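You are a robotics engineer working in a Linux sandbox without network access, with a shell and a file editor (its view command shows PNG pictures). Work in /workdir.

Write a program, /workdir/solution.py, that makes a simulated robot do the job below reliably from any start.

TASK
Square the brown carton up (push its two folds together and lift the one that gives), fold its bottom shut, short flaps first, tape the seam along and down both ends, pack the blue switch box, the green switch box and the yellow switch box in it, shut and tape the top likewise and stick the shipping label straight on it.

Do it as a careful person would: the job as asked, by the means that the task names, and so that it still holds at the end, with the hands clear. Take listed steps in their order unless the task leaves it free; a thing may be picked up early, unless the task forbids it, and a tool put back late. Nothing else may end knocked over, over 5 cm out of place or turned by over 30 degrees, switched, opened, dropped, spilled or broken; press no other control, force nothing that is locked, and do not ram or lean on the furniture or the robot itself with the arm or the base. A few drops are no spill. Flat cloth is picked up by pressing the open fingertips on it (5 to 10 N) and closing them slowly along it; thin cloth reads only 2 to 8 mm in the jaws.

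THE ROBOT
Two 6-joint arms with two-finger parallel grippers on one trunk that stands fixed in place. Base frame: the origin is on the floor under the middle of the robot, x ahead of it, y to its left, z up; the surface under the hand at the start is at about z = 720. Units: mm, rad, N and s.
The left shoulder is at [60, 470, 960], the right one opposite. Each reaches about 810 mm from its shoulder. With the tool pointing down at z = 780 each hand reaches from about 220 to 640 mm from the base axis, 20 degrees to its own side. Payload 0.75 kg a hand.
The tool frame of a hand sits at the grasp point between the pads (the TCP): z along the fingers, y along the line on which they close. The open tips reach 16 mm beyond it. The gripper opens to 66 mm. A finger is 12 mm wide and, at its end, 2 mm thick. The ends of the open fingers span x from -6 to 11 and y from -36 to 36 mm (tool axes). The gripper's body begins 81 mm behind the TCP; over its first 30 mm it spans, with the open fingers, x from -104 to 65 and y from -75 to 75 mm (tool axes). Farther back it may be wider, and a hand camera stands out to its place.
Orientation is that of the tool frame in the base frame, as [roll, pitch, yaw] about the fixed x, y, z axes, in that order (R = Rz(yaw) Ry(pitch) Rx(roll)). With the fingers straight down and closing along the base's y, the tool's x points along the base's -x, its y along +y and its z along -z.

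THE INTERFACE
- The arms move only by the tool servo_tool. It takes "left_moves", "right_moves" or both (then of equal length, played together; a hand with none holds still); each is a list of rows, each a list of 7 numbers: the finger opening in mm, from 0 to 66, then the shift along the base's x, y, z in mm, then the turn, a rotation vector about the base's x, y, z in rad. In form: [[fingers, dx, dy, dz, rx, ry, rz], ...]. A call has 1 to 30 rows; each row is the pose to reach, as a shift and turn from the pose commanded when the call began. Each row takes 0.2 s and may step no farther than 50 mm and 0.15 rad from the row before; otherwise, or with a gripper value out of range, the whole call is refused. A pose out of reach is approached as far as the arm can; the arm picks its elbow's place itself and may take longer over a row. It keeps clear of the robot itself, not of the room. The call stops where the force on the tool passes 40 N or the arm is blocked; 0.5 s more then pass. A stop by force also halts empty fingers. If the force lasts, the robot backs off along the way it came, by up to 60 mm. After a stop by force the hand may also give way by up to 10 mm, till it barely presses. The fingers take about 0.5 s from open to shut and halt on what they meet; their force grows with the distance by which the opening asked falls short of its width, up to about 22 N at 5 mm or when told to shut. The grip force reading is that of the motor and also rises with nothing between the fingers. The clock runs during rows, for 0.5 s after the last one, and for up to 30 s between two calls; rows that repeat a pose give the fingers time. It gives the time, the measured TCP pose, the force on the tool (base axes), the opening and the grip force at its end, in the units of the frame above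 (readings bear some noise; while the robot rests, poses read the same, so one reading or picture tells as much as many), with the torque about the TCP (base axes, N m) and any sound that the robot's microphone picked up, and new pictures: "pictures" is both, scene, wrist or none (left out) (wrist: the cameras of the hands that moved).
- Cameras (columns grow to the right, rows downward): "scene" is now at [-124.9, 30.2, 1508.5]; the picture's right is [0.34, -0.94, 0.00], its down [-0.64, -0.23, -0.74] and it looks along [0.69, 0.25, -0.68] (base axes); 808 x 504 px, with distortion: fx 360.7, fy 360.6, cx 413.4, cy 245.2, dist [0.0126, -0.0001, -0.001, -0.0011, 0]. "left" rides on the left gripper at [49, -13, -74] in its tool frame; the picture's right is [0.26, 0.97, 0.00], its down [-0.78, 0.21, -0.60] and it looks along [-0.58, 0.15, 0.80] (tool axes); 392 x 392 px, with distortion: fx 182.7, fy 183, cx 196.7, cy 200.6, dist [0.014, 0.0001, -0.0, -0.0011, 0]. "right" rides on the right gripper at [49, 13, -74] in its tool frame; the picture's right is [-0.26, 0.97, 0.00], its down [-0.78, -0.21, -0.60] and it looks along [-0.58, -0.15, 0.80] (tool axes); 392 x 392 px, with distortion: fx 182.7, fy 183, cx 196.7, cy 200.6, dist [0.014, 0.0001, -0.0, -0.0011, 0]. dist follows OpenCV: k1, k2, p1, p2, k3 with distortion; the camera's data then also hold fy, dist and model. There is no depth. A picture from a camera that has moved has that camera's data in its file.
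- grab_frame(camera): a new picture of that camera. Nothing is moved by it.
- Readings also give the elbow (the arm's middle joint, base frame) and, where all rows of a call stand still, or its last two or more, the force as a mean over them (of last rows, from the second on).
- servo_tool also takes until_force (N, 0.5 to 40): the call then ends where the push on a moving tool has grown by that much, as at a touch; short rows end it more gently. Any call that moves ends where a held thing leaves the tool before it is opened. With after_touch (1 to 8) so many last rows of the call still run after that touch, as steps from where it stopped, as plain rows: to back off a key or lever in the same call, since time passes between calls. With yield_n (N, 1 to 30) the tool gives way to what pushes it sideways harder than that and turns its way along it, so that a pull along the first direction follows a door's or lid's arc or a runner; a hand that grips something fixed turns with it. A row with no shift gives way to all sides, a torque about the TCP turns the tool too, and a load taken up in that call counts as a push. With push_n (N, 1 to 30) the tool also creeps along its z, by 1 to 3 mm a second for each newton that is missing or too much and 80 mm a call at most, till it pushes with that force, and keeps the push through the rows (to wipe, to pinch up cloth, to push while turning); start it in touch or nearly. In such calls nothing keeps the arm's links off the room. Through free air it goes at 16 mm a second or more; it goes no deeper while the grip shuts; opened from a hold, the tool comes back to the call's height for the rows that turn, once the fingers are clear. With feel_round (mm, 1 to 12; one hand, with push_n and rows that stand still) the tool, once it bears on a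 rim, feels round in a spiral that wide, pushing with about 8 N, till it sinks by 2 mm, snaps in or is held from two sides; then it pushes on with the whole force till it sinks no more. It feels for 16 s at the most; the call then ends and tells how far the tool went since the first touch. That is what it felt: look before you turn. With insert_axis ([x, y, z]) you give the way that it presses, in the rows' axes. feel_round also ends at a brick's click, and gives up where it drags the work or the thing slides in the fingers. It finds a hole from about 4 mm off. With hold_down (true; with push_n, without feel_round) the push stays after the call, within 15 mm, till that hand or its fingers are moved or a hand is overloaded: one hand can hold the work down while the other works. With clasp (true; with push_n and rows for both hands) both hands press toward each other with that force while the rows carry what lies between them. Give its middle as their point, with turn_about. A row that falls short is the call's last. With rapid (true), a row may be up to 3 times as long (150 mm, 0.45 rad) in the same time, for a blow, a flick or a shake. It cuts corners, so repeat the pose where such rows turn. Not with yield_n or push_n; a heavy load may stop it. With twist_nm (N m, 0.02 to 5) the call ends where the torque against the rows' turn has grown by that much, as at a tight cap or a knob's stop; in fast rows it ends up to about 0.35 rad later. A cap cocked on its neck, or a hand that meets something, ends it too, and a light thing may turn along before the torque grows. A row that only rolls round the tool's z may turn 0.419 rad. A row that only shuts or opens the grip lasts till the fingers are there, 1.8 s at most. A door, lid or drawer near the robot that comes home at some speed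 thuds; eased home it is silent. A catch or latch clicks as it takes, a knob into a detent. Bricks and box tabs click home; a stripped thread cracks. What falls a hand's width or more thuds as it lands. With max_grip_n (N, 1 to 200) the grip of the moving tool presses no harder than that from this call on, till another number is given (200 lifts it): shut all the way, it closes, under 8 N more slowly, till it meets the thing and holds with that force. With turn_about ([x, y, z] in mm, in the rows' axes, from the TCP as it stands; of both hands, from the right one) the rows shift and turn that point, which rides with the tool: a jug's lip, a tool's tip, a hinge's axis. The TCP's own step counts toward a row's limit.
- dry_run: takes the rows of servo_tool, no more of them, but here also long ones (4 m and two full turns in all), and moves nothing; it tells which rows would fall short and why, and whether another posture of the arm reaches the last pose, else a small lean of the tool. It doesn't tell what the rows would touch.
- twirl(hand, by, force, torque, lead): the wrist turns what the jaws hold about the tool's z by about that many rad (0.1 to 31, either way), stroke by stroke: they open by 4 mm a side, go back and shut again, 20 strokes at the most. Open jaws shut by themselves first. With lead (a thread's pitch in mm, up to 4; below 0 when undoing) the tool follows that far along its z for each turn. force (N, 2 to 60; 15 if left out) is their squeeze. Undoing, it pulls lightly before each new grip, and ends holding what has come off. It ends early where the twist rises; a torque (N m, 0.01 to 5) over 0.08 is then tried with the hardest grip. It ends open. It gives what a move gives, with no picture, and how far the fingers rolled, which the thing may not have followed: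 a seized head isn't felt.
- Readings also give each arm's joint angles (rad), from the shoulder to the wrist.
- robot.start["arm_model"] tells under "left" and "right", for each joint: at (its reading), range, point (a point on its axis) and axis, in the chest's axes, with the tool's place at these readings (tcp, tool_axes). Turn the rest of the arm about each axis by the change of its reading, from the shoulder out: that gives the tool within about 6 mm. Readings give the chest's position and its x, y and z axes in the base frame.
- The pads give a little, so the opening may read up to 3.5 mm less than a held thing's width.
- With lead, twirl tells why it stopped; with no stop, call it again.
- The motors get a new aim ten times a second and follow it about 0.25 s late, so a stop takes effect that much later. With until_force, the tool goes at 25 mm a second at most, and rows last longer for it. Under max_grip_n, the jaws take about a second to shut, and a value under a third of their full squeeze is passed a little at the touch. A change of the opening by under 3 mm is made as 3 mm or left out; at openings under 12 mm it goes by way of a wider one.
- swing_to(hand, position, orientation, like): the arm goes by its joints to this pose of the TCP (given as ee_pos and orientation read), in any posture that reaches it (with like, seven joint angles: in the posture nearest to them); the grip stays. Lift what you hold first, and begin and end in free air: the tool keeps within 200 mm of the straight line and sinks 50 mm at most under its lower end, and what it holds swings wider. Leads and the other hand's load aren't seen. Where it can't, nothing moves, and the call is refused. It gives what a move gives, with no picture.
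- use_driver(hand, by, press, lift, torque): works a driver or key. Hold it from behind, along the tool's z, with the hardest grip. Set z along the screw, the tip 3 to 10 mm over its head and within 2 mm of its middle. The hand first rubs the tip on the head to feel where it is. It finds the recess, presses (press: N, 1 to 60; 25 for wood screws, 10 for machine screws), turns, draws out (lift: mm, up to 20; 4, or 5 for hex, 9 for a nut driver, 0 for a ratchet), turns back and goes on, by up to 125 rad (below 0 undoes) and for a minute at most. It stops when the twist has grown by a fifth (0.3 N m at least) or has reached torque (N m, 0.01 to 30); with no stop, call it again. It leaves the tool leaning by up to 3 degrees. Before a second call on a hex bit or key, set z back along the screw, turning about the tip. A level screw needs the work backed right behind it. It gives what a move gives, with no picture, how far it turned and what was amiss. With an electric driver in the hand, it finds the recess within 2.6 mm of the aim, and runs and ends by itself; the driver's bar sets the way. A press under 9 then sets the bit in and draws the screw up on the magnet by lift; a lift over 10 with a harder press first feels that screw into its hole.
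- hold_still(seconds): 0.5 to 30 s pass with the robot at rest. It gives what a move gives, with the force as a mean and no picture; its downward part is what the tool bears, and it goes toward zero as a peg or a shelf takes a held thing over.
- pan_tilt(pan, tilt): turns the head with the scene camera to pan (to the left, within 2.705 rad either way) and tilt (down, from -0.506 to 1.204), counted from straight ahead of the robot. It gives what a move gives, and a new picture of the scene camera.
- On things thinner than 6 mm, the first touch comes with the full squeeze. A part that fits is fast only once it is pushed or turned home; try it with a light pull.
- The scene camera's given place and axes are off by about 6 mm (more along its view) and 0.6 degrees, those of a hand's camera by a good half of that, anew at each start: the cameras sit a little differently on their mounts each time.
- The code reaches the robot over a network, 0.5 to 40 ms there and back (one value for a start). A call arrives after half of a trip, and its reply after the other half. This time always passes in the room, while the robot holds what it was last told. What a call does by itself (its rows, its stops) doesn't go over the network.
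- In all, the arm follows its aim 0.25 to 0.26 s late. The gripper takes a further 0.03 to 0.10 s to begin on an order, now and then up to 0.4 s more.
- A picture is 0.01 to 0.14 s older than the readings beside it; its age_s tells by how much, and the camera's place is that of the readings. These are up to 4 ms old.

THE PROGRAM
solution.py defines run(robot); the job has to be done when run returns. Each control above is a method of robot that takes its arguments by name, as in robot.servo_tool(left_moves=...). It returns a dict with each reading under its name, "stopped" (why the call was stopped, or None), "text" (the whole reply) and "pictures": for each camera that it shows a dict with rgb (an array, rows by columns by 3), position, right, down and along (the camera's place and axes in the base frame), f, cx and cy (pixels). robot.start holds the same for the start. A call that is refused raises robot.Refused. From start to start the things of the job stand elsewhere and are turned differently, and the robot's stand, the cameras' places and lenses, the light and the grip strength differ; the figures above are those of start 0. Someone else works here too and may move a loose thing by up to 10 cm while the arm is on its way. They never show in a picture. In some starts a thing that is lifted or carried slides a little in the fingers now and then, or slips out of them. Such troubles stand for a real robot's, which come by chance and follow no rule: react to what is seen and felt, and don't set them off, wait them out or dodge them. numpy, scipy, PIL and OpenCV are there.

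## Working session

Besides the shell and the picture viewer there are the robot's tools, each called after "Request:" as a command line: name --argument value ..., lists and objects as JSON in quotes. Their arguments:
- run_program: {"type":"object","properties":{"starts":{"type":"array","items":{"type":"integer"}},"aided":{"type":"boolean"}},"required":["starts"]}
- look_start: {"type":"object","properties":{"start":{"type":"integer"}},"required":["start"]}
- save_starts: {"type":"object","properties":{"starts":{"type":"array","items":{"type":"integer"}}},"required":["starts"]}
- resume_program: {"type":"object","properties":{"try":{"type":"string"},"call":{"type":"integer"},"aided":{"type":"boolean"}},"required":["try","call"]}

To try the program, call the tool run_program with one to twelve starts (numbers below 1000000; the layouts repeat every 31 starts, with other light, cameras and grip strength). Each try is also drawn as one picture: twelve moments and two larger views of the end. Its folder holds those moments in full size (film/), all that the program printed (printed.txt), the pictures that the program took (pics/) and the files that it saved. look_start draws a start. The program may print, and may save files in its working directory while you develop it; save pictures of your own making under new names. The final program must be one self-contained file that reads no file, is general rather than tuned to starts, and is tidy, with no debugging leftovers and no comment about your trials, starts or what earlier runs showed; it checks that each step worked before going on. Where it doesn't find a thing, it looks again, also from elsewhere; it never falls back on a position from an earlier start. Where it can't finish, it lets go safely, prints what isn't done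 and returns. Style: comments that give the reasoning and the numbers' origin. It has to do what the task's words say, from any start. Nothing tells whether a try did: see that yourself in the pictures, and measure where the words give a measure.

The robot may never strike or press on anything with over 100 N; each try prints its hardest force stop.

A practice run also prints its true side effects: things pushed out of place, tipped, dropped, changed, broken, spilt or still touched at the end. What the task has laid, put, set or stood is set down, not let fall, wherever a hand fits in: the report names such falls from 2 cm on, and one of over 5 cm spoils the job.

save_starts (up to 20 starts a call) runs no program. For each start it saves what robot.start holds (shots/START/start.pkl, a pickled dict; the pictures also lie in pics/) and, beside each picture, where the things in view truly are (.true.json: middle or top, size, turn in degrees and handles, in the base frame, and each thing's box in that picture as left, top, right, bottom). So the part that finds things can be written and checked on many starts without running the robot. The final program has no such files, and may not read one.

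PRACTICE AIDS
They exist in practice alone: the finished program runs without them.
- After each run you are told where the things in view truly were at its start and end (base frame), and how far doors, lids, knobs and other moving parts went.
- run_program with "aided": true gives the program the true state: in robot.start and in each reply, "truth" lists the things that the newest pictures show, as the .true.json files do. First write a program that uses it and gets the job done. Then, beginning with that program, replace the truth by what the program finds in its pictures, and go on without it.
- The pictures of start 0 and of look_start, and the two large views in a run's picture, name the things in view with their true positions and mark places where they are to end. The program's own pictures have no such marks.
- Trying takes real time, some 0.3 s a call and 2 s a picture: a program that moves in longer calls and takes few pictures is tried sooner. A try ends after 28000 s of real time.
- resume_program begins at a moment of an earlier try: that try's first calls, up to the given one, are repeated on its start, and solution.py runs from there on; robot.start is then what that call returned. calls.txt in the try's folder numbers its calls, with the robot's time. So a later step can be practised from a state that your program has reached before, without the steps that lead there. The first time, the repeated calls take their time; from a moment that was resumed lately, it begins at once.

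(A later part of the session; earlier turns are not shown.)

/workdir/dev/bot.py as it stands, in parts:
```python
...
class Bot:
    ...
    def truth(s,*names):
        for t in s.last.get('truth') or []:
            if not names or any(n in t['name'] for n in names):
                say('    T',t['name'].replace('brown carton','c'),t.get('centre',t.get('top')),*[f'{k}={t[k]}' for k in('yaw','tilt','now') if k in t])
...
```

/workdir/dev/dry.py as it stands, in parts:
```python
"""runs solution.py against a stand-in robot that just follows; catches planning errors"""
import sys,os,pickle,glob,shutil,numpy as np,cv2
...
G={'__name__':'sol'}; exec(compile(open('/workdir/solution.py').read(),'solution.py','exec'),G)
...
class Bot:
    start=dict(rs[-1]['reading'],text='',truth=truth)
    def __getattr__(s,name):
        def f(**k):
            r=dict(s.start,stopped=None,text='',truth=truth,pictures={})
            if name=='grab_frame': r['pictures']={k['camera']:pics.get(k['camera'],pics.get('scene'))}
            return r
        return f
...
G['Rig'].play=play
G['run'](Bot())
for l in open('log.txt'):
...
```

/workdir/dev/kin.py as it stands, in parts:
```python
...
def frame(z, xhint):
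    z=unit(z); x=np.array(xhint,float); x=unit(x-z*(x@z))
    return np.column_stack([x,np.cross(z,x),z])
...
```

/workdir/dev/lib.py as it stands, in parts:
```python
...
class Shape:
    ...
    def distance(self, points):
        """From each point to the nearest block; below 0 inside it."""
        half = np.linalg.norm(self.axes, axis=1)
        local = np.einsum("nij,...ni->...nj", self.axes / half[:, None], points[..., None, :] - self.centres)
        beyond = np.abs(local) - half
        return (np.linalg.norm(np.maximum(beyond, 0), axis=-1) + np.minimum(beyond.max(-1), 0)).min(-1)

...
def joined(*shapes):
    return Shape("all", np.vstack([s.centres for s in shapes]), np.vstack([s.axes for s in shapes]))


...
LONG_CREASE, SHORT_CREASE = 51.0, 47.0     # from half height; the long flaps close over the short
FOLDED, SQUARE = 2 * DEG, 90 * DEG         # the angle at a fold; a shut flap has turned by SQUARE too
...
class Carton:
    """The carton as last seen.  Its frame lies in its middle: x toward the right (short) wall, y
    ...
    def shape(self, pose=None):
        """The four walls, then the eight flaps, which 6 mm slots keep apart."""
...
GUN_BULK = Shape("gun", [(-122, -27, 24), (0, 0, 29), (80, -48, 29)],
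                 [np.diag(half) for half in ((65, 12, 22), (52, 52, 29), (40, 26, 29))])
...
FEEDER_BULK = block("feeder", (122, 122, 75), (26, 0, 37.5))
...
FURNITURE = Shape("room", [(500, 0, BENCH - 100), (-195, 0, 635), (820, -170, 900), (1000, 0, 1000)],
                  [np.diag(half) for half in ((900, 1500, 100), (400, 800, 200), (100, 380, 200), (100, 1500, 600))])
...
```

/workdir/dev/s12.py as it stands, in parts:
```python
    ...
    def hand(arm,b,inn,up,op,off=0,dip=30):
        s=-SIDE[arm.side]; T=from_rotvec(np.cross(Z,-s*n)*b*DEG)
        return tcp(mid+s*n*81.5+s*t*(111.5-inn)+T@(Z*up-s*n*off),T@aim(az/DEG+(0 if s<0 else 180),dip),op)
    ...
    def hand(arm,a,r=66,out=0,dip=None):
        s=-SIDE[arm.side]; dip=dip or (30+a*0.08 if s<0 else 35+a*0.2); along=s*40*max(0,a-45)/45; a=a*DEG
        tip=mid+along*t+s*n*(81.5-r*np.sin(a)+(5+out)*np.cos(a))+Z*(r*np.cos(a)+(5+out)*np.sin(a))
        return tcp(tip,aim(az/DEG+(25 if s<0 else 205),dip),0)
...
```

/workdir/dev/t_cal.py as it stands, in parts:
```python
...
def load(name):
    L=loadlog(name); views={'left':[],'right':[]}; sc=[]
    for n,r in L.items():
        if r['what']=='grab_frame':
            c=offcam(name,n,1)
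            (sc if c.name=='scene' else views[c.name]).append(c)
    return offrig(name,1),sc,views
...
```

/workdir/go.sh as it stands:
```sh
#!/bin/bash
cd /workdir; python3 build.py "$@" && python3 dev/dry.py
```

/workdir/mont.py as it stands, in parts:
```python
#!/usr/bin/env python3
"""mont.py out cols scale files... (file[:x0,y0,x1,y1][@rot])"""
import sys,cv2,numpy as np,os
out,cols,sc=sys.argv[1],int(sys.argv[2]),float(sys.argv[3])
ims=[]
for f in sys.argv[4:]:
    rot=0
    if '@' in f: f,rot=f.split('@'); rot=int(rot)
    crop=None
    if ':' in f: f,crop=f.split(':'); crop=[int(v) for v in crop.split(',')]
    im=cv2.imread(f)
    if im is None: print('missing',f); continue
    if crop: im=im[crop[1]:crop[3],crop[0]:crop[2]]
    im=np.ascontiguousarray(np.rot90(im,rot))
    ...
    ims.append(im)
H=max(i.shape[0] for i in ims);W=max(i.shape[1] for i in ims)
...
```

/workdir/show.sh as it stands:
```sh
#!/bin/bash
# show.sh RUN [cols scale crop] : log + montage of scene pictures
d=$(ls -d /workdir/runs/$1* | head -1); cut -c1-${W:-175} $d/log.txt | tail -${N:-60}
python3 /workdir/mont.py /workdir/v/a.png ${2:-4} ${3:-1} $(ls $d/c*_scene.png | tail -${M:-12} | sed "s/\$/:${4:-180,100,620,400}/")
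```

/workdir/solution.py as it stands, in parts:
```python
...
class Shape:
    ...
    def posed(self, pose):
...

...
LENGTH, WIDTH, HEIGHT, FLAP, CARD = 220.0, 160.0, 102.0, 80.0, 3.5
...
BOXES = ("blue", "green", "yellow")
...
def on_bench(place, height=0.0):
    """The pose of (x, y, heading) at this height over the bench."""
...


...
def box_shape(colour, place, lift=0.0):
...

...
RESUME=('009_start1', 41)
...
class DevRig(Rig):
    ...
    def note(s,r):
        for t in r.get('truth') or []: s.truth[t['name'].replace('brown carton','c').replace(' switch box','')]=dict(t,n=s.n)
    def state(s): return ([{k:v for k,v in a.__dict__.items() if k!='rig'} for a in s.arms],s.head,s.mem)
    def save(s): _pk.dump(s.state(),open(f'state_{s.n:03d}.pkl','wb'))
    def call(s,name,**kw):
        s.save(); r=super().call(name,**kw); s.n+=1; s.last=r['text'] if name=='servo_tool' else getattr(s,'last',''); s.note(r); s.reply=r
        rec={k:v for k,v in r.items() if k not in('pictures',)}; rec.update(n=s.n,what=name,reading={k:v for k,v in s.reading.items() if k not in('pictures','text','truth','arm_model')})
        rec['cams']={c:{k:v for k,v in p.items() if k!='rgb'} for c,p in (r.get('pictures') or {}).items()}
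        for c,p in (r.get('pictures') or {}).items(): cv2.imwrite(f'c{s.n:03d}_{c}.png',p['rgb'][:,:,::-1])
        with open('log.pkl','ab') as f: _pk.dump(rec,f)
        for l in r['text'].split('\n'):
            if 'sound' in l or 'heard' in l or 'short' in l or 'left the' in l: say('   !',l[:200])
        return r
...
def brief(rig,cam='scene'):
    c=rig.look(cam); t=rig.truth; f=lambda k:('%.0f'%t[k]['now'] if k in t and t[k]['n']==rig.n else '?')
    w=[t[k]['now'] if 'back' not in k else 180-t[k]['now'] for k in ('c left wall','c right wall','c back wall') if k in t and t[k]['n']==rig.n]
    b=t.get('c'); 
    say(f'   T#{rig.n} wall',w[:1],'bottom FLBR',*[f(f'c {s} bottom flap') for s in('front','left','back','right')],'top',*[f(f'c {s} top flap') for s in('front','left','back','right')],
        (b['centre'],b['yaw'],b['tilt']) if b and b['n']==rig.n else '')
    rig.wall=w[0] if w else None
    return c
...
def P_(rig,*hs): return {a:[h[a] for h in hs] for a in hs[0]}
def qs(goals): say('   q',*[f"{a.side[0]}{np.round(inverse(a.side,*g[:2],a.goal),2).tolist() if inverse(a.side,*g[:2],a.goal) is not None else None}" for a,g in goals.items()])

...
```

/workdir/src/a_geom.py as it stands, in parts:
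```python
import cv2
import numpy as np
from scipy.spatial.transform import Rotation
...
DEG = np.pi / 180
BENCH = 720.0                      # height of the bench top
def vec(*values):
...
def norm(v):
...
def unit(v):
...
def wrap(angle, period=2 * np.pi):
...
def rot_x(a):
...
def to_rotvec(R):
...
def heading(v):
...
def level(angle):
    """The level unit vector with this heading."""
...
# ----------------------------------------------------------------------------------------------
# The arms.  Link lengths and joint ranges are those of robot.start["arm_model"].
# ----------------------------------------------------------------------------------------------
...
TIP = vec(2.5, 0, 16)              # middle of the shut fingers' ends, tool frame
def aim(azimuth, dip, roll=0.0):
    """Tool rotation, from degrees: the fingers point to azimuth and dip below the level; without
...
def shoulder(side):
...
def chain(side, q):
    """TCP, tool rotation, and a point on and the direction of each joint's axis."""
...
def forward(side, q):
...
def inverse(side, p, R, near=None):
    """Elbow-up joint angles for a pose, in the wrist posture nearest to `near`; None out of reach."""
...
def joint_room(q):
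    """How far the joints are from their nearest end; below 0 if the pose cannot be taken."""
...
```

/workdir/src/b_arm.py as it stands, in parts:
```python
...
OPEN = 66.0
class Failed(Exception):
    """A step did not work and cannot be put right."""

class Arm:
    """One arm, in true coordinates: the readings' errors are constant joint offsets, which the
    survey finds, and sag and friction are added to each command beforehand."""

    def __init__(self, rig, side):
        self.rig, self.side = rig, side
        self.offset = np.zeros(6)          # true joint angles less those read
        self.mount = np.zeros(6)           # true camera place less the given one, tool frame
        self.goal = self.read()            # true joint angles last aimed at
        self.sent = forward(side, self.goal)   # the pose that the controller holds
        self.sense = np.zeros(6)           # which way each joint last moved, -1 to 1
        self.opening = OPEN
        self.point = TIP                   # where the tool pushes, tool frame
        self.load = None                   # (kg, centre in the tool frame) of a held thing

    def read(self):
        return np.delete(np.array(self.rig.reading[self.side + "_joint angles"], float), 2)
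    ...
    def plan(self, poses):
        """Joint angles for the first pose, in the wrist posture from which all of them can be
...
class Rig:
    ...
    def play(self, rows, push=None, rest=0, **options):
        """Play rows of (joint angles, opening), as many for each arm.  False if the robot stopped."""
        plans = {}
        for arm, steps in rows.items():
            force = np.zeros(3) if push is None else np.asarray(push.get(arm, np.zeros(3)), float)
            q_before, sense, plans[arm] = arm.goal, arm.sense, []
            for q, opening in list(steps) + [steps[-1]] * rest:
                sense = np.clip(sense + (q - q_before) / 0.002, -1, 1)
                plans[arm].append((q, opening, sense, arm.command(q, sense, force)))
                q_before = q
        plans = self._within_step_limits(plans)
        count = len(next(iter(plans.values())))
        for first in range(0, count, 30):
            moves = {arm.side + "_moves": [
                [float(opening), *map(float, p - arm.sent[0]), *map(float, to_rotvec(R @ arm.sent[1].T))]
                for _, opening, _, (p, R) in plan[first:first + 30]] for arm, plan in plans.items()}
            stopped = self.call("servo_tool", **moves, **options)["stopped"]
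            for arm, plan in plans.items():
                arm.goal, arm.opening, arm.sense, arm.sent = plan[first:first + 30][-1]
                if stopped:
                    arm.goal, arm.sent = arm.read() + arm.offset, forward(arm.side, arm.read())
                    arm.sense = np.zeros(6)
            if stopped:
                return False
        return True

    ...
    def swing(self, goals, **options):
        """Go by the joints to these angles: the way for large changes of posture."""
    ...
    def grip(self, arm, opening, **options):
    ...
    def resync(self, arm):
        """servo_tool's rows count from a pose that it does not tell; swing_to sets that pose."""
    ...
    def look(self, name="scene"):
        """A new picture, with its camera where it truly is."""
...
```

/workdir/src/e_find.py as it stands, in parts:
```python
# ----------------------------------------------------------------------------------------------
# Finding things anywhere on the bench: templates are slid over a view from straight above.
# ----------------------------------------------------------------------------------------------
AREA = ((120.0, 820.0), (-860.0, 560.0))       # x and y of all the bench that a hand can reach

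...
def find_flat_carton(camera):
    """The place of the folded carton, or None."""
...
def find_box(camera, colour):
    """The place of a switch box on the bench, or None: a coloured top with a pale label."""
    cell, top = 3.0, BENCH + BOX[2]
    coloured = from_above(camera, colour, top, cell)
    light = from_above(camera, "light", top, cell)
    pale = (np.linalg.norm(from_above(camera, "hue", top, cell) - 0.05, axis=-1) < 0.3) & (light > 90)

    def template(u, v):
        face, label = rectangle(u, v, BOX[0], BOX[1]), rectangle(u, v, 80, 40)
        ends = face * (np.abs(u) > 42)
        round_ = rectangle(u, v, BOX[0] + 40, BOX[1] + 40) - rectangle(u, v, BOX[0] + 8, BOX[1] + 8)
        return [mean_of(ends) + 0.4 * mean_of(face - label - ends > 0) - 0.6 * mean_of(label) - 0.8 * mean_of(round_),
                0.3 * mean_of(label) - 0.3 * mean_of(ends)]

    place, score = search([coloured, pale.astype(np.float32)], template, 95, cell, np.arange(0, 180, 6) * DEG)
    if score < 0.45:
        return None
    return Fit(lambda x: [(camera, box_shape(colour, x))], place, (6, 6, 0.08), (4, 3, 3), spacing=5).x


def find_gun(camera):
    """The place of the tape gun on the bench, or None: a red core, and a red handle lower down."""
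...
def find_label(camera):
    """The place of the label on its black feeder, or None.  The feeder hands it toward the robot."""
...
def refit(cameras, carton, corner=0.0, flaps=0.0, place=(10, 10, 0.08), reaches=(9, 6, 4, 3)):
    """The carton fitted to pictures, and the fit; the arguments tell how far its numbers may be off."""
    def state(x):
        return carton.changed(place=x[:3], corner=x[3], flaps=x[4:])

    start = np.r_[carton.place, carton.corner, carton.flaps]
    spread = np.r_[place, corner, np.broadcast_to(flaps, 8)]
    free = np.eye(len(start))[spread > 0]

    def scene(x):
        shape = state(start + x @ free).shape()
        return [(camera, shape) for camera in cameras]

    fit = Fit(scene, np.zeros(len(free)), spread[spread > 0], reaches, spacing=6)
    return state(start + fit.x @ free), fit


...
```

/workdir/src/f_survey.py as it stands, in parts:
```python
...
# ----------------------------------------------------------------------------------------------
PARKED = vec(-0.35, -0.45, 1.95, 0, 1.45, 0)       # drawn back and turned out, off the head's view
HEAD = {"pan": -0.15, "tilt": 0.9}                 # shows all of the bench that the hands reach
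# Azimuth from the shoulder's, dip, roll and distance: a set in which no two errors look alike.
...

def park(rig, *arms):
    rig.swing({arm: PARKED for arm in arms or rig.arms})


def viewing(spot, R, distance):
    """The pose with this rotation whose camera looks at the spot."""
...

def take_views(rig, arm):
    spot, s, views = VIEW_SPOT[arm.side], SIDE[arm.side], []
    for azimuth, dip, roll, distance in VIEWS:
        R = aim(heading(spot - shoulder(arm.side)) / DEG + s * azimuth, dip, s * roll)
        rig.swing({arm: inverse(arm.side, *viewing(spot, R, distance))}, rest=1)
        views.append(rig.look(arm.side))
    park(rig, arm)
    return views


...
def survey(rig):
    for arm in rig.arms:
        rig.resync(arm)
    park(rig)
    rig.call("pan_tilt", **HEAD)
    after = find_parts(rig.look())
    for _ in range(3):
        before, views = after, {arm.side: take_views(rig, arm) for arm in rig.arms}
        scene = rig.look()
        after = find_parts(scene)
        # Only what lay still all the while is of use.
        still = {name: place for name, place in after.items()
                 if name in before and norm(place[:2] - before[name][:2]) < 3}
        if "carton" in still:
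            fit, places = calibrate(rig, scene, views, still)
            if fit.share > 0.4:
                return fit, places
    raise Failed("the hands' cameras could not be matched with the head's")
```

View /workdir/v/b.png

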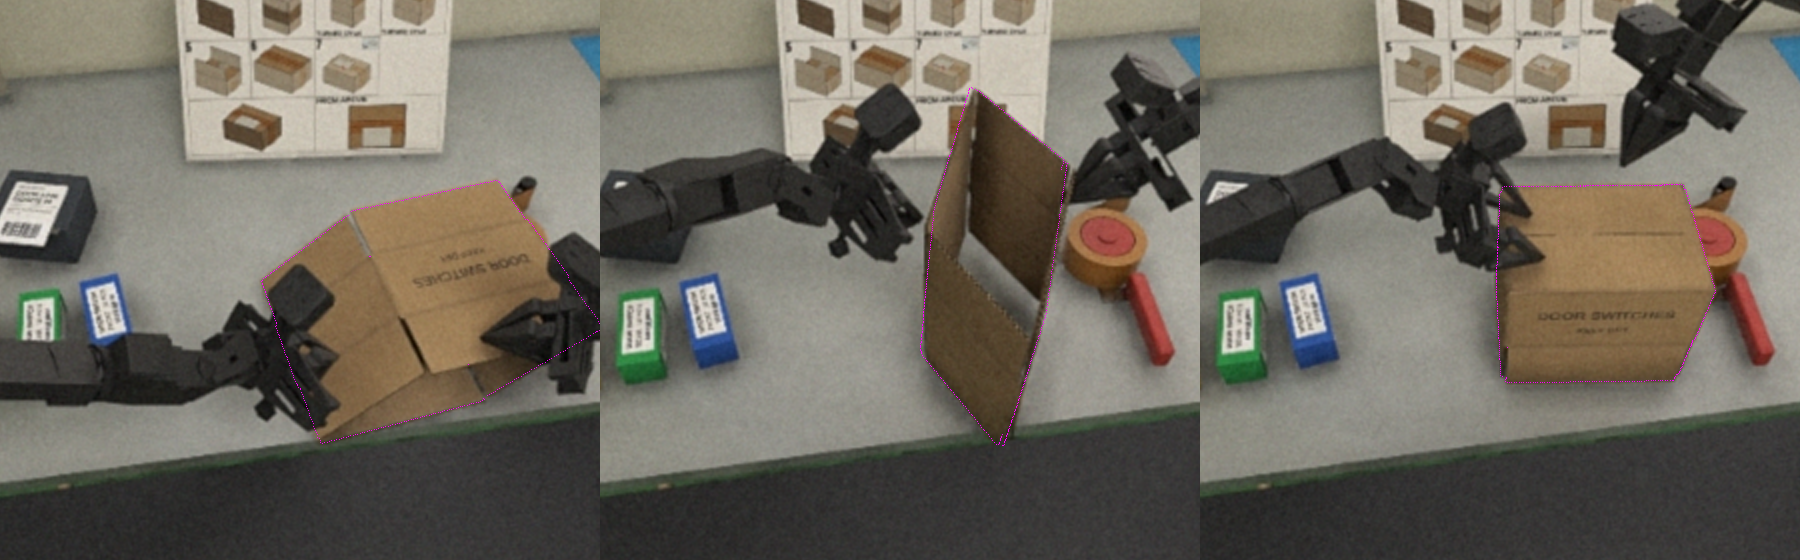

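```bash
cd /workdir; cat > src/f_travel.py <<'E'
# ----------------------------------------------------------------------------------------------
# Getting about without touching anything.  An arm is a set of balls.
# ----------------------------------------------------------------------------------------------
PARKED = vec(-0.35, -0.45, 1.95, 0, 1.45, 0)       # drawn back and turned out, off the head's view
MARGIN = 25.0                                      # a swinging arm is up to 15 mm off its way
# Tool x, y, z and radius, from side views of a hand: wrist, motor, mount, rail, camera.
HAND_BALLS = np.array([(0, 0, -195, 42), (0, 0, -155, 42), (-12, 0, -115, 40), (-55, 0, -128, 26), (-90, 0, -122, 36),
                       *[(0, y, -87, 27) for y in (-58, -30, 0, 30, 58)], (52, 0, -87, 22)], float)
FINGER_BALLS = np.array([(3, 0, 11, 6), (1, 5, -3, 11), (-1, 10, -22, 17), (-12, 15, -50, 20), (12, 15, -50, 20)], float)


def hand_balls(pose, opening, held=()):
    finger = FINGER_BALLS + (0, opening / 2, 0, 0)
    balls = np.vstack([HAND_BALLS, finger, finger * (1, -1, 1, 1), *held])
    return np.column_stack([pose[0] + balls[:, :3] @ pose[1].T, balls[:, 3]])


def arm_balls(arm, q):
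    p, R, points, _ = chain(arm.side, q)
    forearm = np.column_stack([np.linspace(points[2], points[3], 6)[:5], np.full(5, 45)])
    return np.vstack([hand_balls((p, R), arm.opening, arm.held), forearm])


def clearance(balls, shape):
    return float((shape.distance(balls[:, :3]) - balls[:, 3]).min())


def gap_between(a, b):
    return float((np.linalg.norm(a[:, None, :3] - b[None, :, :3], axis=-1) - a[:, None, 3] - b[None, :, 3]).min())


def hand_at(point, R, opening=None, local=TIP):
    """The pose, and opening if any, that brings this point of the tool to that point."""
    pose = (np.asarray(point, float) - R @ local, R)
    return pose if opening is None else (*pose, opening)


def raised(pose, by):
    """The pose shifted by a vector, or upward by a number."""
    return (pose[0] + (by * Z if np.isscalar(by) else by), *pose[1:])


def route(arm, goal, obstacles):
    """Postures that lead to the goal by clear swings: the shortest way through a few that lie
    above its two ends, or that have the arm drawn up."""
    other = next(a for a in arm.rig.arms if a is not arm)
    other_balls = arm_balls(other, other.goal)

    def room(q):
        balls = arm_balls(arm, q)
        return min(clearance(balls, obstacles), gap_between(balls, other_balls))

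    nodes = [arm.goal, goal]
    for end in (arm.goal, goal):
        p, R = forward(arm.side, end)
        inward = -level(heading(p - shoulder(arm.side)))
        shifts = (70 * Z, 150 * Z, 150 * Z + 100 * inward, 260 * Z + 100 * inward, 40 * Z - 80 * R[:, 2])
        nodes += [inverse(arm.side, p + shift, R, end) for shift in shifts]
        nodes += [np.r_[waist, bent, end[3:]] for waist in (end[0], 0.0) for bent in ((-0.35, 1.45), (-0.2, 0.9))]
    nodes = nodes[:2] + [q for q in nodes[2:] + [PARKED] if joint_room(q) > 0.08 and room(q) > MARGIN]
    # An end that is itself close to something may be left or reached that closely.
    needs = [min(room(q), MARGIN) - 3 for q in nodes[:2]] + [MARGIN - 3] * (len(nodes) - 2)
    queue, done = [(0.0, [0])], set()
    while queue:
        cost, way = heapq.heappop(queue)
        if way[-1] in done:
            continue
        if len(way) > 1:
            a, b = nodes[way[-2]], nodes[way[-1]]
            count = 2 + int(np.abs((b - a) * (2, 2, 1.5, 1, 1, 0.7)).max() / 0.08)
            if any(room(a + (b - a) * k / count) < min(MARGIN - 3, needs[way[-2]] + 3 * k - 3, needs[way[-1]] + 3 * (count - k) - 3)
                   for k in range(1, count)):
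                continue
        if way[-1] == 1:
            return [nodes[n] for n in way[1:]]
        done.add(way[-1])
        for n, q in enumerate(nodes):
            if n not in done:
                heapq.heappush(queue, (cost + 0.3 + norm((q - nodes[way[-1]]) * (2, 2, 1.5, 1, 1, 0.7)), way + [n]))
    raise Failed(f"the {arm.side} arm finds no clear way")


def travel(arm, goal, obstacles):
    """Swing to these joint angles round everything in the way."""
    for _ in range(3):
        if np.abs(goal - arm.goal).max() < 1e-3:
            return
        for q in route(arm, goal, obstacles):
            # Through a straight wrist the robot may come out in the other posture; resync mends that.
            if not arm.rig.swing({arm: q}) or np.abs(arm.read() + arm.offset - q).max() > 0.3:
                arm.rig.resync(arm)
                break
    if np.abs(goal - arm.goal).max() > 1e-3:
        raise Failed(f"the {arm.side} arm is blocked")
E
git init -q . 2>/dev/null; mv src/f_survey.py src/g_survey.py
python3 - <<'E'
s=open('/workdir/src/g_survey.py').read()
s=s.replace("PARKED = vec(-0.35, -0.45, 1.95, 0, 1.45, 0)       # drawn back and turned out, off the head's view\n","")
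s=s.replace('''def park(rig, *arms):
    rig.swing({arm: PARKED for arm in arms or rig.arms})


''','').replace("    park(rig, arm)\n","    rig.swing({arm: PARKED})\n").replace("    park(rig)\n","    rig.swing({arm: PARKED for arm in rig.arms})\n")
open('/workdir/src/g_survey.py','w').write(s)
s=open('/workdir/src/a_geom.py').read()
s=s.replace("import cv2\n","import heapq\n\nimport cv2\n",1)
open('/workdir/src/a_geom.py','w').write(s)
s=open('/workdir/src/b_arm.py').read()
s=s.replace("of a held thing\n","of a held thing\n        self.held = ()                     # balls round that thing, tool frame\n")
open('/workdir/src/b_arm.py','w').write(s)
E
rm -rf .git
cat > src/h_job.py <<'E'
# ----------------------------------------------------------------------------------------------
# The state of the job, and what all its steps need.
# ----------------------------------------------------------------------------------------------
# Where the carton stands to be shut and taped: both hands reach all of it, each from its own end.
WORK = vec(400, -220, -60 * DEG)


class Job:
    def __init__(self, rig):
        self.rig, self.left, self.right = rig, rig.left, rig.right
        self.carton = None
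        self.places = {}                   # of the boxes, the "gun" and the "label", while on the bench
        self.gun_home = None

    def things(self, *left_out):
        """All that an arm has to keep clear of."""
        shapes = [FURNITURE] + [bulk_of(name, place) for name, place in self.places.items() if name not in left_out]
        return joined(*shapes, *([] if "carton" in left_out else [self.carton.shape()]))

    def park(self, *arms):
        for arm in arms or (self.right, self.left):
            travel(arm, PARKED, self.things())

    def begin(self, paths):
        """Bring each hand to the first pose of its path, in a posture that suits all of it."""
        postures = {arm: arm.plan(path) for arm, path in paths.items()}
        for arm, (q, room) in postures.items():
            if room < 0:
                raise Failed(f"the {arm.side} hand cannot reach its work")
        for arm, (q, _) in postures.items():
            travel(arm, q, self.things())
            if len(paths[arm][0]) > 2 and paths[arm][0][2] != arm.opening:
                self.rig.grip(arm, paths[arm][0][2])

    def move(self, paths, speed=150.0, **options):
        """A move in which nothing should stop the hands."""
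        if not self.rig.move(paths, speed, **options):
            raise Jammed(f"a hand was stopped: {self.rig.reading['stopped']}")

    def back_off(self, arm, by, speed=120.0):
        self.move({arm: [raised(arm.target, by)]}, speed)

    def look_round(self):
        """With the arms out of the way, bring the places of the loose things up to date."""
        self.park()
        camera = self.rig.look()
        for name in self.places:
            place = find_thing(camera, name)
            if place is not None:
                self.places[name] = place
        return camera

    def find_carton(self, **unknown):
        """Look for the carton as it should now be, first with the arms where they are."""
        for attempt in range(3):
            if attempt:
                self.park()
            if attempt == 2:
                unknown.update(within=220.0, turn=88)
            found = find_carton(self.rig.look(), self.carton, **unknown)
            if found and (attempt or found.share > 0.6):
                self.carton = found
                return found
        raise Failed("the carton is not to be seen as it should be")

    def carton_stayed(self):
        """With the hands about to touch it: is the carton still where it was seen?"""
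        found, fit = refit([self.rig.look()], self.carton)
        return fit.share > 0.25 and norm((found.place - self.carton.place) * (1, 1, 130)) < 6


def together(*stages):
    """Paths for both hands from stages that each give a pose for both."""
    return {arm: [stage[arm] for stage in stages] for arm in stages[0]}
E
cat >> src/e_find.py <<'E'
E
python3 - <<'E'
s=open('/workdir/src/e_find.py').read()
s=s.replace('''

# ----------------------------------------------------------------------------------------------
# Finding the opened''','''

def find_thing(camera, name):
    return find_gun(camera) if name == "gun" else find_label(camera) if name == "label" else find_box(camera, name)


def bulk_of(name, place):
    return box_shape(name, place) if name in BOXES else (GUN_BULK if name == "gun" else FEEDER_BULK).posed(on_bench(place))


# ----------------------------------------------------------------------------------------------
# Finding the opened''')
open('/workdir/src/e_find.py','w').write(s)
s=open('/workdir/src/b_arm.py').read()
s=s.replace('''class Arm:''','''class Jammed(Failed):
    """A hand met something that it should not have."""


class Arm:''')
open('/workdir/src/b_arm.py','w').write(s)
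E
cat > src/i_square.py <<'E'
# ----------------------------------------------------------------------------------------------
# Squaring the carton up, and standing it on its top flaps.
# ----------------------------------------------------------------------------------------------
# With the camera underneath, these edges of the fingertips lead and hang lowest; tool frame.
TIP_LEADING, TIP_LOWEST = vec(-3, 0, 16), vec(8.5, 0, 16)
# The creases spring back by two fifths, so the carton is pushed far past square.  For that its left
# fold is lifted, or the left wall would lean on the hand.  Each stage: corner angle, tilt of the
# front wall, its shift toward the right, dips of the left and the right hand, and the push in N.
OPENING = ((25, 0, 0, 78, 84, 10), (45, 0, 15, 72, 88, 7), (65, 0, 30, 64, 90, 5), (82, 0, 40, 52, 90, 4),
           (100, 15, 40, 46, 90, 4), (120, 35, 40, 45, 84, 4), (135, 50, 40, 45, 76, 4), (148, 62, 40, 45, 68, 4))


def fold_hands(job, place, corner, tilt, shift, left_dip, right_dip, gap=0.0):
    """Open hands at the two folds of a carton that lay flat at this place; angles in degrees."""
    along, corner, tilt = level(place[2]), corner * DEG, tilt * DEG
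    pivot = on_bench(place)[0] + along * ((LENGTH - WIDTH) / 2 + shift)     # the front wall's right end
    left = pivot - LENGTH * (along * np.cos(tilt) - Z * np.sin(tilt))
    right = pivot + WIDTH * (along * np.cos(corner - tilt) + Z * np.sin(corner - tilt))
    hands = {}
    for arm, fold, azimuth, dip in ((job.left, left - along * gap, place[2] / DEG, left_dip),
                                    (job.right, right + along * gap, place[2] / DEG + 180, right_dip)):
        R = aim(azimuth, dip)
        p = fold - R @ TIP_LEADING
        p[2] = max(fold[2] + (2 if arm is job.left else -5), BENCH + 2) - (R @ TIP_LOWEST)[2]
        hands[arm] = (p, R, OPEN)
    return hands


def fold_stages(job, place):
    """All the poses of squaring up, from above the folds on."""
    beside = fold_hands(job, place, 0, 0, 0, 80, 80, gap=12)
    return [{arm: raised(pose, 70) for arm, pose in beside.items()}, beside] + [fold_hands(job, place, *s[:5]) for s in OPENING]


def square_up(job, force=26.0):
    rig, place = job.rig, job.carton.place
    stages = fold_stages(job, place)
    job.begin(together(*stages))
    if not job.carton_stayed():
        return False
    job.left.point = job.right.point = TIP_LEADING

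    def squeeze(hands, newtons, **options):
        way = unit(hands[job.right][0] - hands[job.left][0])
        job.move(together(hands), 60, push={job.left: newtons * way, job.right: -newtons * way}, **options)

    job.move(together(stages[1]), 80)
    squeeze(fold_hands(job, place, 0, 0, 0, 80, 80), 6)
    # The right fold is the one that gives: lifted a little, the folded walls part under the push.
    for newtons in np.arange(6, force + 1, 4):
        squeeze(fold_hands(job, place, 12, 0, 0, 80, 78), newtons, rest=1)
    for stage in OPENING:
        squeeze(fold_hands(job, place, *stage[:5]), stage[5])
    rig.call("hold_still", seconds=15)     # card creeps while it is held
    for stage in ((135, 48, 40, 45, 76), (115, 26, 40, 44, 84), (100, 8, 40, 43, 88), (92, 0, 40, 43, 88)):
        squeeze(fold_hands(job, place, *stage), 2)
    job.move(together(fold_hands(job, place, 70, 0, 40, 50, 88, gap=6)), 60)
    job.move({job.left: [raised(job.left.target, 70 * Z - 25 * level(place[2]))],
              job.right: [raised(job.right.target, 60 * Z + 20 * level(place[2]))]})
    job.left.point = job.right.point = TIP
    middle = place[:2] + level(place[2])[:2] * (40 - WIDTH / 2 * (1 - np.cos(80 * DEG)))
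    job.carton = Carton("lying", vec(*middle, place[2]), 80 * DEG)
    job.park()
    job.find_carton(corners=[a * DEG for a in (10, 30, 50, 70, 90)], within=80.0, turn=16)
    return True


def hoist_hand(carton, goal, share, roll, back=0.0, opening=0.0):
    """The hand that pinches the back wall's free flap, this share of the way from lying to standing
    at the goal.  At first it bends the flap up, to keep its own body off the robot's table."""
    turn, bend = share * SQUARE, 35 * DEG * (1 - share)
    place = carton.place + share * (goal - carton.place)
    height = (WIDTH / 2 * np.sin(carton.corner) + CARD) * np.cos(turn) + (LONG_CREASE + FLAP) * np.sin(turn)
    p, R = on_bench(place, height)
    R = R @ rot_x(SQUARE - turn)
    crease = p + R @ vec(0, WIDTH / 2 * np.sin(carton.corner) + CARD / 2, LONG_CREASE)
    R = R @ rot_x(-bend)
    return hand_at(crease + R[:, 2] * (50 + back), R @ aim(90, 90, roll), opening)


def stand_up(job):
    arm, carton = job.right, job.carton
    goal = vec(*WORK[:2], carton.place[2] + wrap(WORK[2] - carton.place[2], np.pi))
    paths = [[hoist_hand(carton, goal, 0, roll, back, OPEN) for back in (75, 0)]
             + [hoist_hand(carton, goal, share, roll) for share in np.linspace(0, 1, 9)] for roll in (-90, 90)]
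    path = max(paths, key=lambda poses: arm.plan(poses)[1])
    job.begin({arm: path})
    if not job.carton_stayed():
        return False
    job.move({arm: path[1:2]}, 80)
    job.move({arm: path[2:3]}, rest=2)
    job.move({arm: path[3:]}, 90)
    job.carton = Carton("inverted", goal, carton.corner)
    job.rig.grip(arm, 30, rest=1)
    job.back_off(arm, 70)
    job.park(arm)
    job.find_carton(corners=[carton.corner], within=80.0, turn=24)
    return True
E
cat > dev/harness.py <<'E'
import pickle as _pk, glob as _glob, os as _os, time as _time, traceback as _tb, sys as _sys
np.set_printoptions(suppress=True,precision=1,linewidth=220)
def say(*a):
    with open('log.txt','a') as f: print(*a,file=f)
def _where():
    fs=[f.name for f in _tb.extract_stack()[:-2] if f.filename.endswith('solution.py')]
    fs=[f for f in fs if f not in('play','move','swing','run','main','call','grip','<module>','<lambda>','<listcomp>','<dictcomp>','look')]
    return '.'.join(fs[-2:])
def _plain(o):
    if isinstance(o,Carton): return ('Carton',dict(o.__dict__))
    return o
def _unplain(o):
    if isinstance(o,tuple) and len(o)==2 and isinstance(o[0],str) and o[0]=='Carton':
        c=Carton('lying',(0,0,0)); c.__dict__.update(o[1]); return c
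    return o
class DevRig(Rig):
    def __init__(s,robot):
        super().__init__(robot); s.n=0; s.mem={}; s.truth={}; s.t0=_time.time(); s.job=Job(s); s.last=''
        s.note(robot.start)
        if RESUME:
            f=f'/workdir/runs/{RESUME[0]}/state_{RESUME[1]:03d}.pkl'
            arms,s.head,s.mem=_pk.load(open(f,'rb')); s.n=RESUME[1]
            for a,d in zip(s.arms,arms): a.__dict__.update(d)
            s.job.__dict__.update({k:_unplain(v) for k,v in s.mem.get('job',{}).items()})
    def note(s,r):
        for t in r.get('truth') or []: s.truth[t['name'].replace('brown carton','c').replace(' switch box','')]=dict(t,n=s.n)
    def state(s):
        s.mem['job']={k:_plain(v) for k,v in s.job.__dict__.items() if k not in('rig','left','right')}
        return ([{k:v for k,v in a.__dict__.items() if k!='rig'} for a in s.arms],s.head,s.mem)
    def save(s): _pk.dump(s.state(),open(f'state_{s.n:03d}.pkl','wb'))
    def call(s,name,**kw):
        s.save(); r=super().call(name,**kw); s.n+=1; s.last=r['text'] if name=='servo_tool' else s.last; s.note(r); s.reply=r
        rec={k:v for k,v in r.items() if k not in('pictures',)}; rec.update(n=s.n,what=name,where=_where(),reading={k:v for k,v in s.reading.items() if k not in('pictures','text','truth','arm_model')})
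        rec['cams']={c:{k:v for k,v in p.items() if k!='rgb'} for c,p in (r.get('pictures') or {}).items()}
        for c,p in (r.get('pictures') or {}).items(): cv2.imwrite(f'c{s.n:03d}_{c}.png',p['rgb'][:,:,::-1])
        with open('log.pkl','ab') as f: _pk.dump(rec,f)
        for l in r['text'].split('\n'):
            if 'heard' in l or 'short' in l or 'left the' in l: say(f'   !{s.n}',l[:160])
        if name=='grab_frame' and r.get('truth') and 'survey' not in rec['where'] and 'take_views' not in rec['where']: s.brief(kw['camera'])
        return r
    def brief(s,cam):
        t={k:v for k,v in s.truth.items() if v['n']==s.n}; f=lambda k:('%.0f'%t[k]['now'] if k in t else '?')
        w=[t[k]['now'] if 'back' not in k else 180-t[k]['now'] for k in ('c left wall','c right wall','c back wall') if k in t]
        b=t.get('c'); m=[(vec(*t[a]['centre'])+t[c]['centre'])/2 for a,c in (('c','c back wall'),('c left wall','c right wall')) if a in t and c in t]
        say(f'   T#{s.n} {cam[0]} wall',np.round(w[:1]),'bot',*[f(f'c {q} bottom flap') for q in('front','left','back','right')],'top',*[f(f'c {q} top flap') for q in('front','left','back','right')],'mid',m[0] if m else '?',('yaw %.0f tilt %s'%(b['yaw'],b['tilt'])) if b else '')
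    def play(s,rows,*a,**kw):
        ok=super().play(rows,*a,**kw); w=_where()
        line=f"#{s.n} {w[-26:]} "
        for arm in sorted(rows,key=lambda a:a.side):
            p,R=arm.pose; t,T=arm.target
            f=lambda v:' '.join('%.0f'%x for x in v)
            line+=f"{arm.side[0].upper()} {f(arm.tip)} e {f(p-t)} a{norm(to_rotvec(R@T.T))/DEG:.0f} F {f(arm.force)} w{arm.width:.0f} | "
        if not ok or not (w.endswith('travel') or 'take_views' in w or 'survey' in w): say(line,(s.reply['stopped'] or '')[:90])
        s.save()
        if SPY and any(k in w for k in SPY) and not w.endswith('travel'): s.look()
        return ok
    def T(s,*names):
        for k,t in sorted(s.truth.items()):
            if any(n in k for n in names): say('     ',k,t['n'],t.get('centre'),t.get('yaw'),t.get('tilt'))
SPY=()
_fc=find_carton
def find_carton(*a,**k):
    f=_fc(*a,**k); say('     found',None if f is None else f'{f.stance} {f.place/(1,1,DEG)} corner {f.corner/DEG:.0f} flaps {np.round(f.flaps[:4]/DEG)} share {f.share:.2f}'); return f
def run(robot):
    rig=DevRig(robot)
    try: main(rig,rig.job)
    except Exception:
        say('\n'.join(l.replace('  File ','').split('solution.py')[-1] for l in _tb.format_exc().split('\n')[3:] if l[:4]!='    '))
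    rig.save(); say('calls',rig.n,'sim',round(rig.reading['time_s']),'real',round(_time.time()-rig.t0),'cpu',round(_time.process_time()))
def qs(goals): say('   q',*[f"{a.side[0]}{np.round(inverse(a.side,*g[:2],a.goal),2).tolist() if inverse(a.side,*g[:2],a.goal) is not None else None}" for a,g in goals.items()])
E
cat > dev/t1.py <<'E'
SPY=('square_up','stand_up')
def main(rig,job):
    c=rig.look(); job.carton=Carton('lying',find_flat_carton(c),FOLDED)
    job.places={n:find_thing(c,n) for n in (*BOXES,'gun','label')}; say({k:v/(1,1,DEG) for k,v in job.places.items()},job.carton.place/(1,1,DEG))
    say(square_up(job)); say(stand_up(job))
E
python3 - <<'E'
s=open('/workdir/dev/dry.py').read()
s=s.replace("G['run'](Bot())","""G['Job'].carton_stayed=lambda s:True
def fc(s,**k): return s.carton
G['Job'].find_carton=fc
if os.path.exists('/workdir/dev/drypatch.py'): exec(open('/workdir/dev/drypatch.py').read(),G)
G['run'](Bot())""").replace("start=dict(rs[-1]['reading'],text='',truth=truth)","start=dict(rs[-1]['reading'],text='',truth=truth,stopped=None)")
open('/workdir/dev/dry.py','w').write(s)
E
./go.sh dev/t1.py 009_start1 41
```

```text
{'blue': array([450.9, 123.3,   9.7]), 'green': array([438.3, 209.9,   3.3]), 'yellow': array([430.9, 299.3,  10.1]), 'gun': array([ 494. , -432. ,  355.2]), 'label': array([611.2, 224.5, -15.1])} [ 3
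True
True
calls 103 sim 57 real 5 cpu 6
```

Request:
resume_program --try "009_start1" --call 41 --aided true

```text
start 1: the program ran to its end; ended at 152 s after 67 calls; force stops 0; side effects: none; picture: runs/051_start1/film.png
truly, at the start (base frame, mm): blue switch box middle [446.0, 123.0, 743.0], turned 10.0 degrees; brown carton inside top [331.0, -77.0, 803.0], turned -87.0 degrees; green switch box middle [434.0, 207.0, 743.0], turned 2.0 degrees; yellow switch box middle [428.0, 296.0, 743.0], turned 9.0 degrees; shipping label middle [609.0, 221.0, 795.0], turned -105.0 degrees; brown carton left wall middle [373.0, -44.0, 728.0], turned to 2.0 degrees (shut 90.0, open 0.0); brown carton left bottom flap middle [286.0, -49.0, 728.0], turned to 0.0 degrees (shut 90.0, open 0.0); brown carton front bottom flap middle [284.0, -80.0, 722.0], turned to 0.0 degrees (shut 90.0, open 0.0); brown carton left top flap middle [461.0, -39.0, 728.0], turned to 0.0 degrees (shut 90.0, open 0.0); brown carton front top flap middle [466.0, -69.0, 722.0], turned to 0.0 degrees (shut 90.0, open 0.0); brown carton back wall middle [385.0, -234.0, 731.0], turned to 178.0 degrees (shut 90.0, open 0.0); brown carton back bottom flap middle [293.0, -239.0, 731.0], turned to 0.0 degrees (shut 90.0, open 0.0); brown carton back top flap middle [476.0, -229.0, 731.0], turned to 0.0 degrees (shut 90.0, open 0.0); label feeder middle [634.0, 214.0, 757.0], turned -105.0 degrees
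truly, at the end (base frame, mm): brown carton middle [384.0, -108.0, 722.0], turned -87.0 degrees; blue switch box middle [446.0, 123.0, 743.0], turned 10.0 degrees; green switch box middle [434.0, 207.0, 743.0], turned 2.0 degrees; yellow switch box middle [428.0, 296.0, 743.0], turned 9.0 degrees; shipping label middle [609.0, 221.0, 795.0], turned -105.0 degrees; red tape gun middle [449.0, -437.0, 749.0], turned -5.0 degrees; brown carton right bottom flap middle [304.0, -254.0, 797.0], turned to 0.0 degrees (shut 90.0, open 0.0); brown carton back bottom flap middle [296.0, -172.0, 873.0], turned to 1.7 degrees (shut 90.0, open 0.0)
truly, parts that move: brown carton left wall turns from 90 (shut) to 0 (open) degrees: 2 at the start, 2 to 135 on the way, 68 at the end; brown carton left bottom flap turns from 90 (shut) to 0 (open) degrees: 0 at the start, 0 to 0 on the way, 0 at the end; brown carton front bottom flap turns from 90 (shut) to 0 (open) degrees: 0 at the start, 0 to 0.8 on the way, 0.8 at the end; brown carton left top flap turns from 90 (shut) to 0 (open) degrees: 0 at the start, 0 to 0 on the way, 0 at the end; brown carton front top flap turns from 90 (shut) to 0 (open) degrees: 0 at the start, 0 to 0.2 on the way, 0.2 at the end; brown carton back wall turns from 90 (shut) to 0 (open) degrees: 178 at the start, 45 to 178 on the way, 112 at the end; brown carton back bottom flap turns from 90 (shut) to 0 (open) degrees: 0 at the start, 0 to 1.7 on the way, 1.7 at the end; brown carton back top flap turns from 90 (shut) to 0 (open) degrees: 0 at the start, 0 to 0 on the way, 0 at the end
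```

```bash
cd /workdir; N=80 W=150 M=15 ./show.sh 051 5 0.9 250,70,590,370
```

```text
   T#42 s wall [] bot ? ? ? ? top ? ? ? ? mid ? 
{'blue': array([451. , 123.3,   9.7]), 'green': array([438.3, 209.8,   3.4]), 'yellow': array([430.9, 299.5,  10.4]), 'gun': array([ 494.1, -432.3,  3
   T#45 s wall [2.] bot 0 0 0 ? top 0 0 0 -0 mid [ 379.5 -154.   726.5] 
#46 square_up L 370 54 721 e -2 1 -2 a0 F -3 2 3 w66 | R 395 -360 723 e -2 1 -0 a0 F -2 -0 2 w66 |  
   T#47 s wall [2.] bot 0 0 0 ? top 0 0 0 -0 mid [ 379.5 -154.   726.5] 
#48 square_up.squeeze L 372 41 723 e -0 -0 -0 a0 F -4 10 2 w66 | R 397 -348 724 e 1 1 1 a0 F -2 -6 3 w66 |  
   T#49 s wall [2.] bot 0 0 0 ? top 0 0 0 -0 mid [ 380.  -153.   726.5] 
#50 square_up.squeeze L 372 41 723 e 0 1 0 a0 F -2 8 1 w66 | R 395 -346 749 e -1 -1 -1 a0 F 3 -5 -2 w66 |  
   T#51 s wall [2.] bot 0 0 0 ? top 0 0 0 -0 mid [ 381. -152.  737.] 
#52 square_up.squeeze L 372 41 723 e 0 0 0 a0 F -2 10 -1 w66 | R 393 -347 748 e -3 -1 -1 a0 F 2 -8 -3 w66 |  
   T#53 s wall [2.] bot 0 0 0 ? top 0 0 0 -0 mid [ 381.  -152.5  737.5] 
#54 square_up.squeeze L 372 40 723 e -0 -0 0 a0 F -2 15 -1 w66 | R 393 -346 749 e -3 -1 -1 a0 F 2 -12 -2 w66 |  
   T#55 s wall [10.] bot 0 0 0 0 top 0 0 ? -0 mid [ 381.  -153.   737.5] 
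#56 square_up.squeeze L 372 40 724 e 0 -1 1 a0 F -3 18 0 w66 | R 393 -346 749 e -3 -1 -1 a0 F 1 -16 -1 w66 |  
   T#57 s wall [10.] bot 0 0 0 0 top 0 0 ? -0 mid [ 381. -153.  738.] 
#58 square_up.squeeze L 372 40 724 e -0 -1 1 a0 F -4 21 -1 w66 | R 393 -347 749 e -3 -1 -1 a0 F 0 -18 -1 w66 |  
   T#59 s wall [10.] bot 0 0 0 0 top 0 0 ? -0 mid [ 381. -153.  738.] 
#60 square_up.squeeze L 373 40 725 e 1 -1 2 a0 F -4 28 -1 w66 | R 393 -347 749 e -3 -1 -1 a0 F 1 -22 0 w66 |  
   T#61 s wall [10.] bot 0 0 0 0 top 0 0 ? -0 mid [ 381.  -153.5  738.5] 
#62 square_up.squeeze L 375 40 724 e 3 -1 1 a0 F 4 3 -5 w66 | R 398 -338 783 e 2 -4 0 a0 F 0 -8 -1 w66 |  
   T#63 s wall [22.] bot ? 0 0 0 top ? 0 0 -0 mid [ 382.  -149.   754.5] yaw -87 tilt 0
#64 square_up.squeeze L 376 28 724 e 3 3 -0 a0 F 4 3 -4 w66 | R 397 -322 829 e 3 -5 0 a0 F 0 -8 1 w66 |  
   T#65 s wall [42.] bot 0 0 0 0 top ? 0 0 -0 mid [ 383.  -147.   777.5] yaw -87 tilt 0
#66 square_up.squeeze L 382 16 724 e 8 6 -1 a1 F 2 4 -4 w66 | R 398 -292 864 e 6 -5 4 a1 F 1 -6 5 w66 |  
   T#67 s wall [62.] bot 0 0 0 0 top ? 0 0 -0 mid [ 385.5 -138.5  796. ] yaw -87 tilt 1
#68 square_up.squeeze L 386 10 725 e 11 10 -1 a1 F -1 11 1 w66 | R 396 -255 880 e 6 -3 6 a2 F -1 -6 14 w66 |  
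   T#69 s wall [79.] bot 0 0 0 0 top ? 0 0 -0 mid [ 387. -122.  805.] yaw -88 tilt 1
#70 square_up.squeeze L 384 -2 783 e 8 6 0 a1 F 2 3 -3 w66 | R 397 -243 882 e 7 0 8 a1 F -1 -4 14 w66 |  
   T#71 s wall [100.] bot 0 0 0 0 top 0 0 0 -0 mid [ 386. -122.  835.] yaw -87 tilt 17
#72 square_up.squeeze L 373 -41 850 e -4 -1 -2 a0 F 1 -2 -4 w66 | R 391 -238 882 e 1 5 7 a2 F 4 0 6 w66 |  
   T#73 s wall [124.] bot 0 0 0 0 top 0 0 0 -0 mid [ 378.  -139.5  869.5] yaw -84 tilt 37
#74 square_up.squeeze L 377 -77 891 e -2 2 -4 a1 F -4 7 -2 w66 | R 391 -245 880 e 1 -1 4 a1 F 4 -2 2 w66 |  
   T#75 s wall [135.] bot 0 0 0 0 top 0 0 0 -0 mid [ 380.5 -160.   888.5] yaw -86 tilt 52
#76 square_up.squeeze L 395 -104 914 e 13 13 -6 a2 F -6 22 3 w66 | R 403 -267 875 e 13 -26 -2 a3 F 7 -15 -5 w66 |  
   T#77 s wall [135.] bot 0 0 0 0 top ? 0 0 -0 mid [ 396.  -184.5  897. ] yaw -88 tilt 62
#79 square_up.squeeze L 383 -73 894 e 3 1 4 a1 F 4 -3 -0 w66 | R 395 -239 880 e 5 -2 3 a1 F 1 -2 2 w66 |  
   T#80 s wall [135.] bot 0 0 0 0 top 0 0 0 -0 mid [ 385.  -154.5  890. ] yaw -85 tilt 53
#81 square_up.squeeze L 393 -13 824 e 16 10 1 a1 F -0 10 8 w66 | R 396 -234 882 e 6 -2 6 a3 F -0 -2 8 w66 |  
   T#82 s wall [114.] bot 0 0 0 0 top 0 0 0 -0 mid [ 390.5 -123.5  856. ] yaw -90 tilt 29
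#83 square_up.squeeze L 385 4 757 e 10 7 0 a1 F 1 5 1 w66 | R 393 -220 883 e 4 4 8 a2 F 0 -2 12 w66 |  
   T#84 s wall [102.] bot 0 0 0 0 top ? 0 0 -0 mid [ 385.5 -107.   823.5] yaw -88 tilt 10
#85 square_up.squeeze L 382 7 724 e 7 8 -2 a1 F -3 11 5 w66 | R 393 -220 884 e 4 4 8 a2 F 0 -2 13 w66 |  
   T#86 s wall [94.] bot 0 0 0 0 top ? 0 0 -0 mid [ 383.5 -105.5  807.5] yaw -88 tilt 2
#87 square_up L 375 8 725 e 0 2 -1 a0 F -0 2 -2 w66 | R 396 -293 868 e 3 -2 2 a0 F 3 1 2 w66 |  
   T#88 s wall [66.] bot 1 0 0 0 top ? 0 0 -0 mid [ 383.  -141.5  798.5] yaw -87 tilt 1
#89 square_up L 375 31 796 e 2 1 -0 a0 F 3 -4 -3 w66 | R 394 -311 926 e 0 -1 0 a0 F 1 -0 -2 w66 |  
   T#90 s wall [68.] bot 1 0 0 0 top ? 0 0 -0 mid [ 383.5 -137.5  798. ] yaw -87 tilt 0
   T#93 s wall [68.] bot ? ? 0 0 top ? ? ? ? mid ? yaw -87 tilt 0
     found lying [ 388.4 -138.4  -86.4] corner 69 flaps [0. 0. 0. 0.] share 1.00
True
   T#95 s wall [68.] bot 1 0 0 0 top ? 0 0 -0 mid [ 383.5 -137.5  798. ] yaw -87 tilt 0
#96 stand_up R 295 -144 903 e -1 0 -0 a0 F -1 -4 2 w66 |  
   T#97 s wall [68.] bot 1 0 2 0 top ? 0 0 -0 mid [ 385.5 -138.   798. ] yaw -87 tilt 0
#98 stand_up R 297 -143 904 e 1 1 0 a0 F -1 -1 1 w0 |  
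   T#99 s wall [68.] bot 1 0 2 0 top ? 0 0 -0 mid [ 385.5 -138.   798. ] yaw -87 tilt 0
#100 stand_up R 465 -183 951 e -1 -1 -1 a0 F -5 -4 -2 w0 |  
   T#101 s wall [68.] bot 1 0 2 0 top ? 0 0 -0 mid [ 385.5 -138.   798. ] yaw -87 tilt 0
#102 stand_up R 465 -182 950 e -1 -1 -2 a0 F -4 -3 -2 w30 |  
   T#103 s wall [68.] bot 1 0 2 0 top ? 0 0 -0 mid [ 385.5 -138.   798. ] yaw -87 tilt 0
#104 stand_up.back_off R 465 -182 1021 e -1 0 -1 a0 F -3 -3 -1 w30 |  
   T#105 s wall [68.] bot 1 0 2 0 top ? 0 0 -0 mid [ 385.5 -138.   798. ] yaw -87 tilt 0
   T#107 s wall [68.] bot ? ? 2 0 top ? ? ? ? mid ? yaw -87 tilt 0
     found inverted [ 335.8 -144.7  -86.9] corner 65 flaps [0. 0. 0. 0.] share 0.45
   T#108 s wall [68.] bot ? ? 2 0 top ? ? ? ? mid ? yaw -87 tilt 0
     found inverted [ 335.8 -144.7  -86.7] corner 65 flaps [0. 0. 0. 0.] share 0.45
True
calls 108 sim 152 real 163 cpu 7
```

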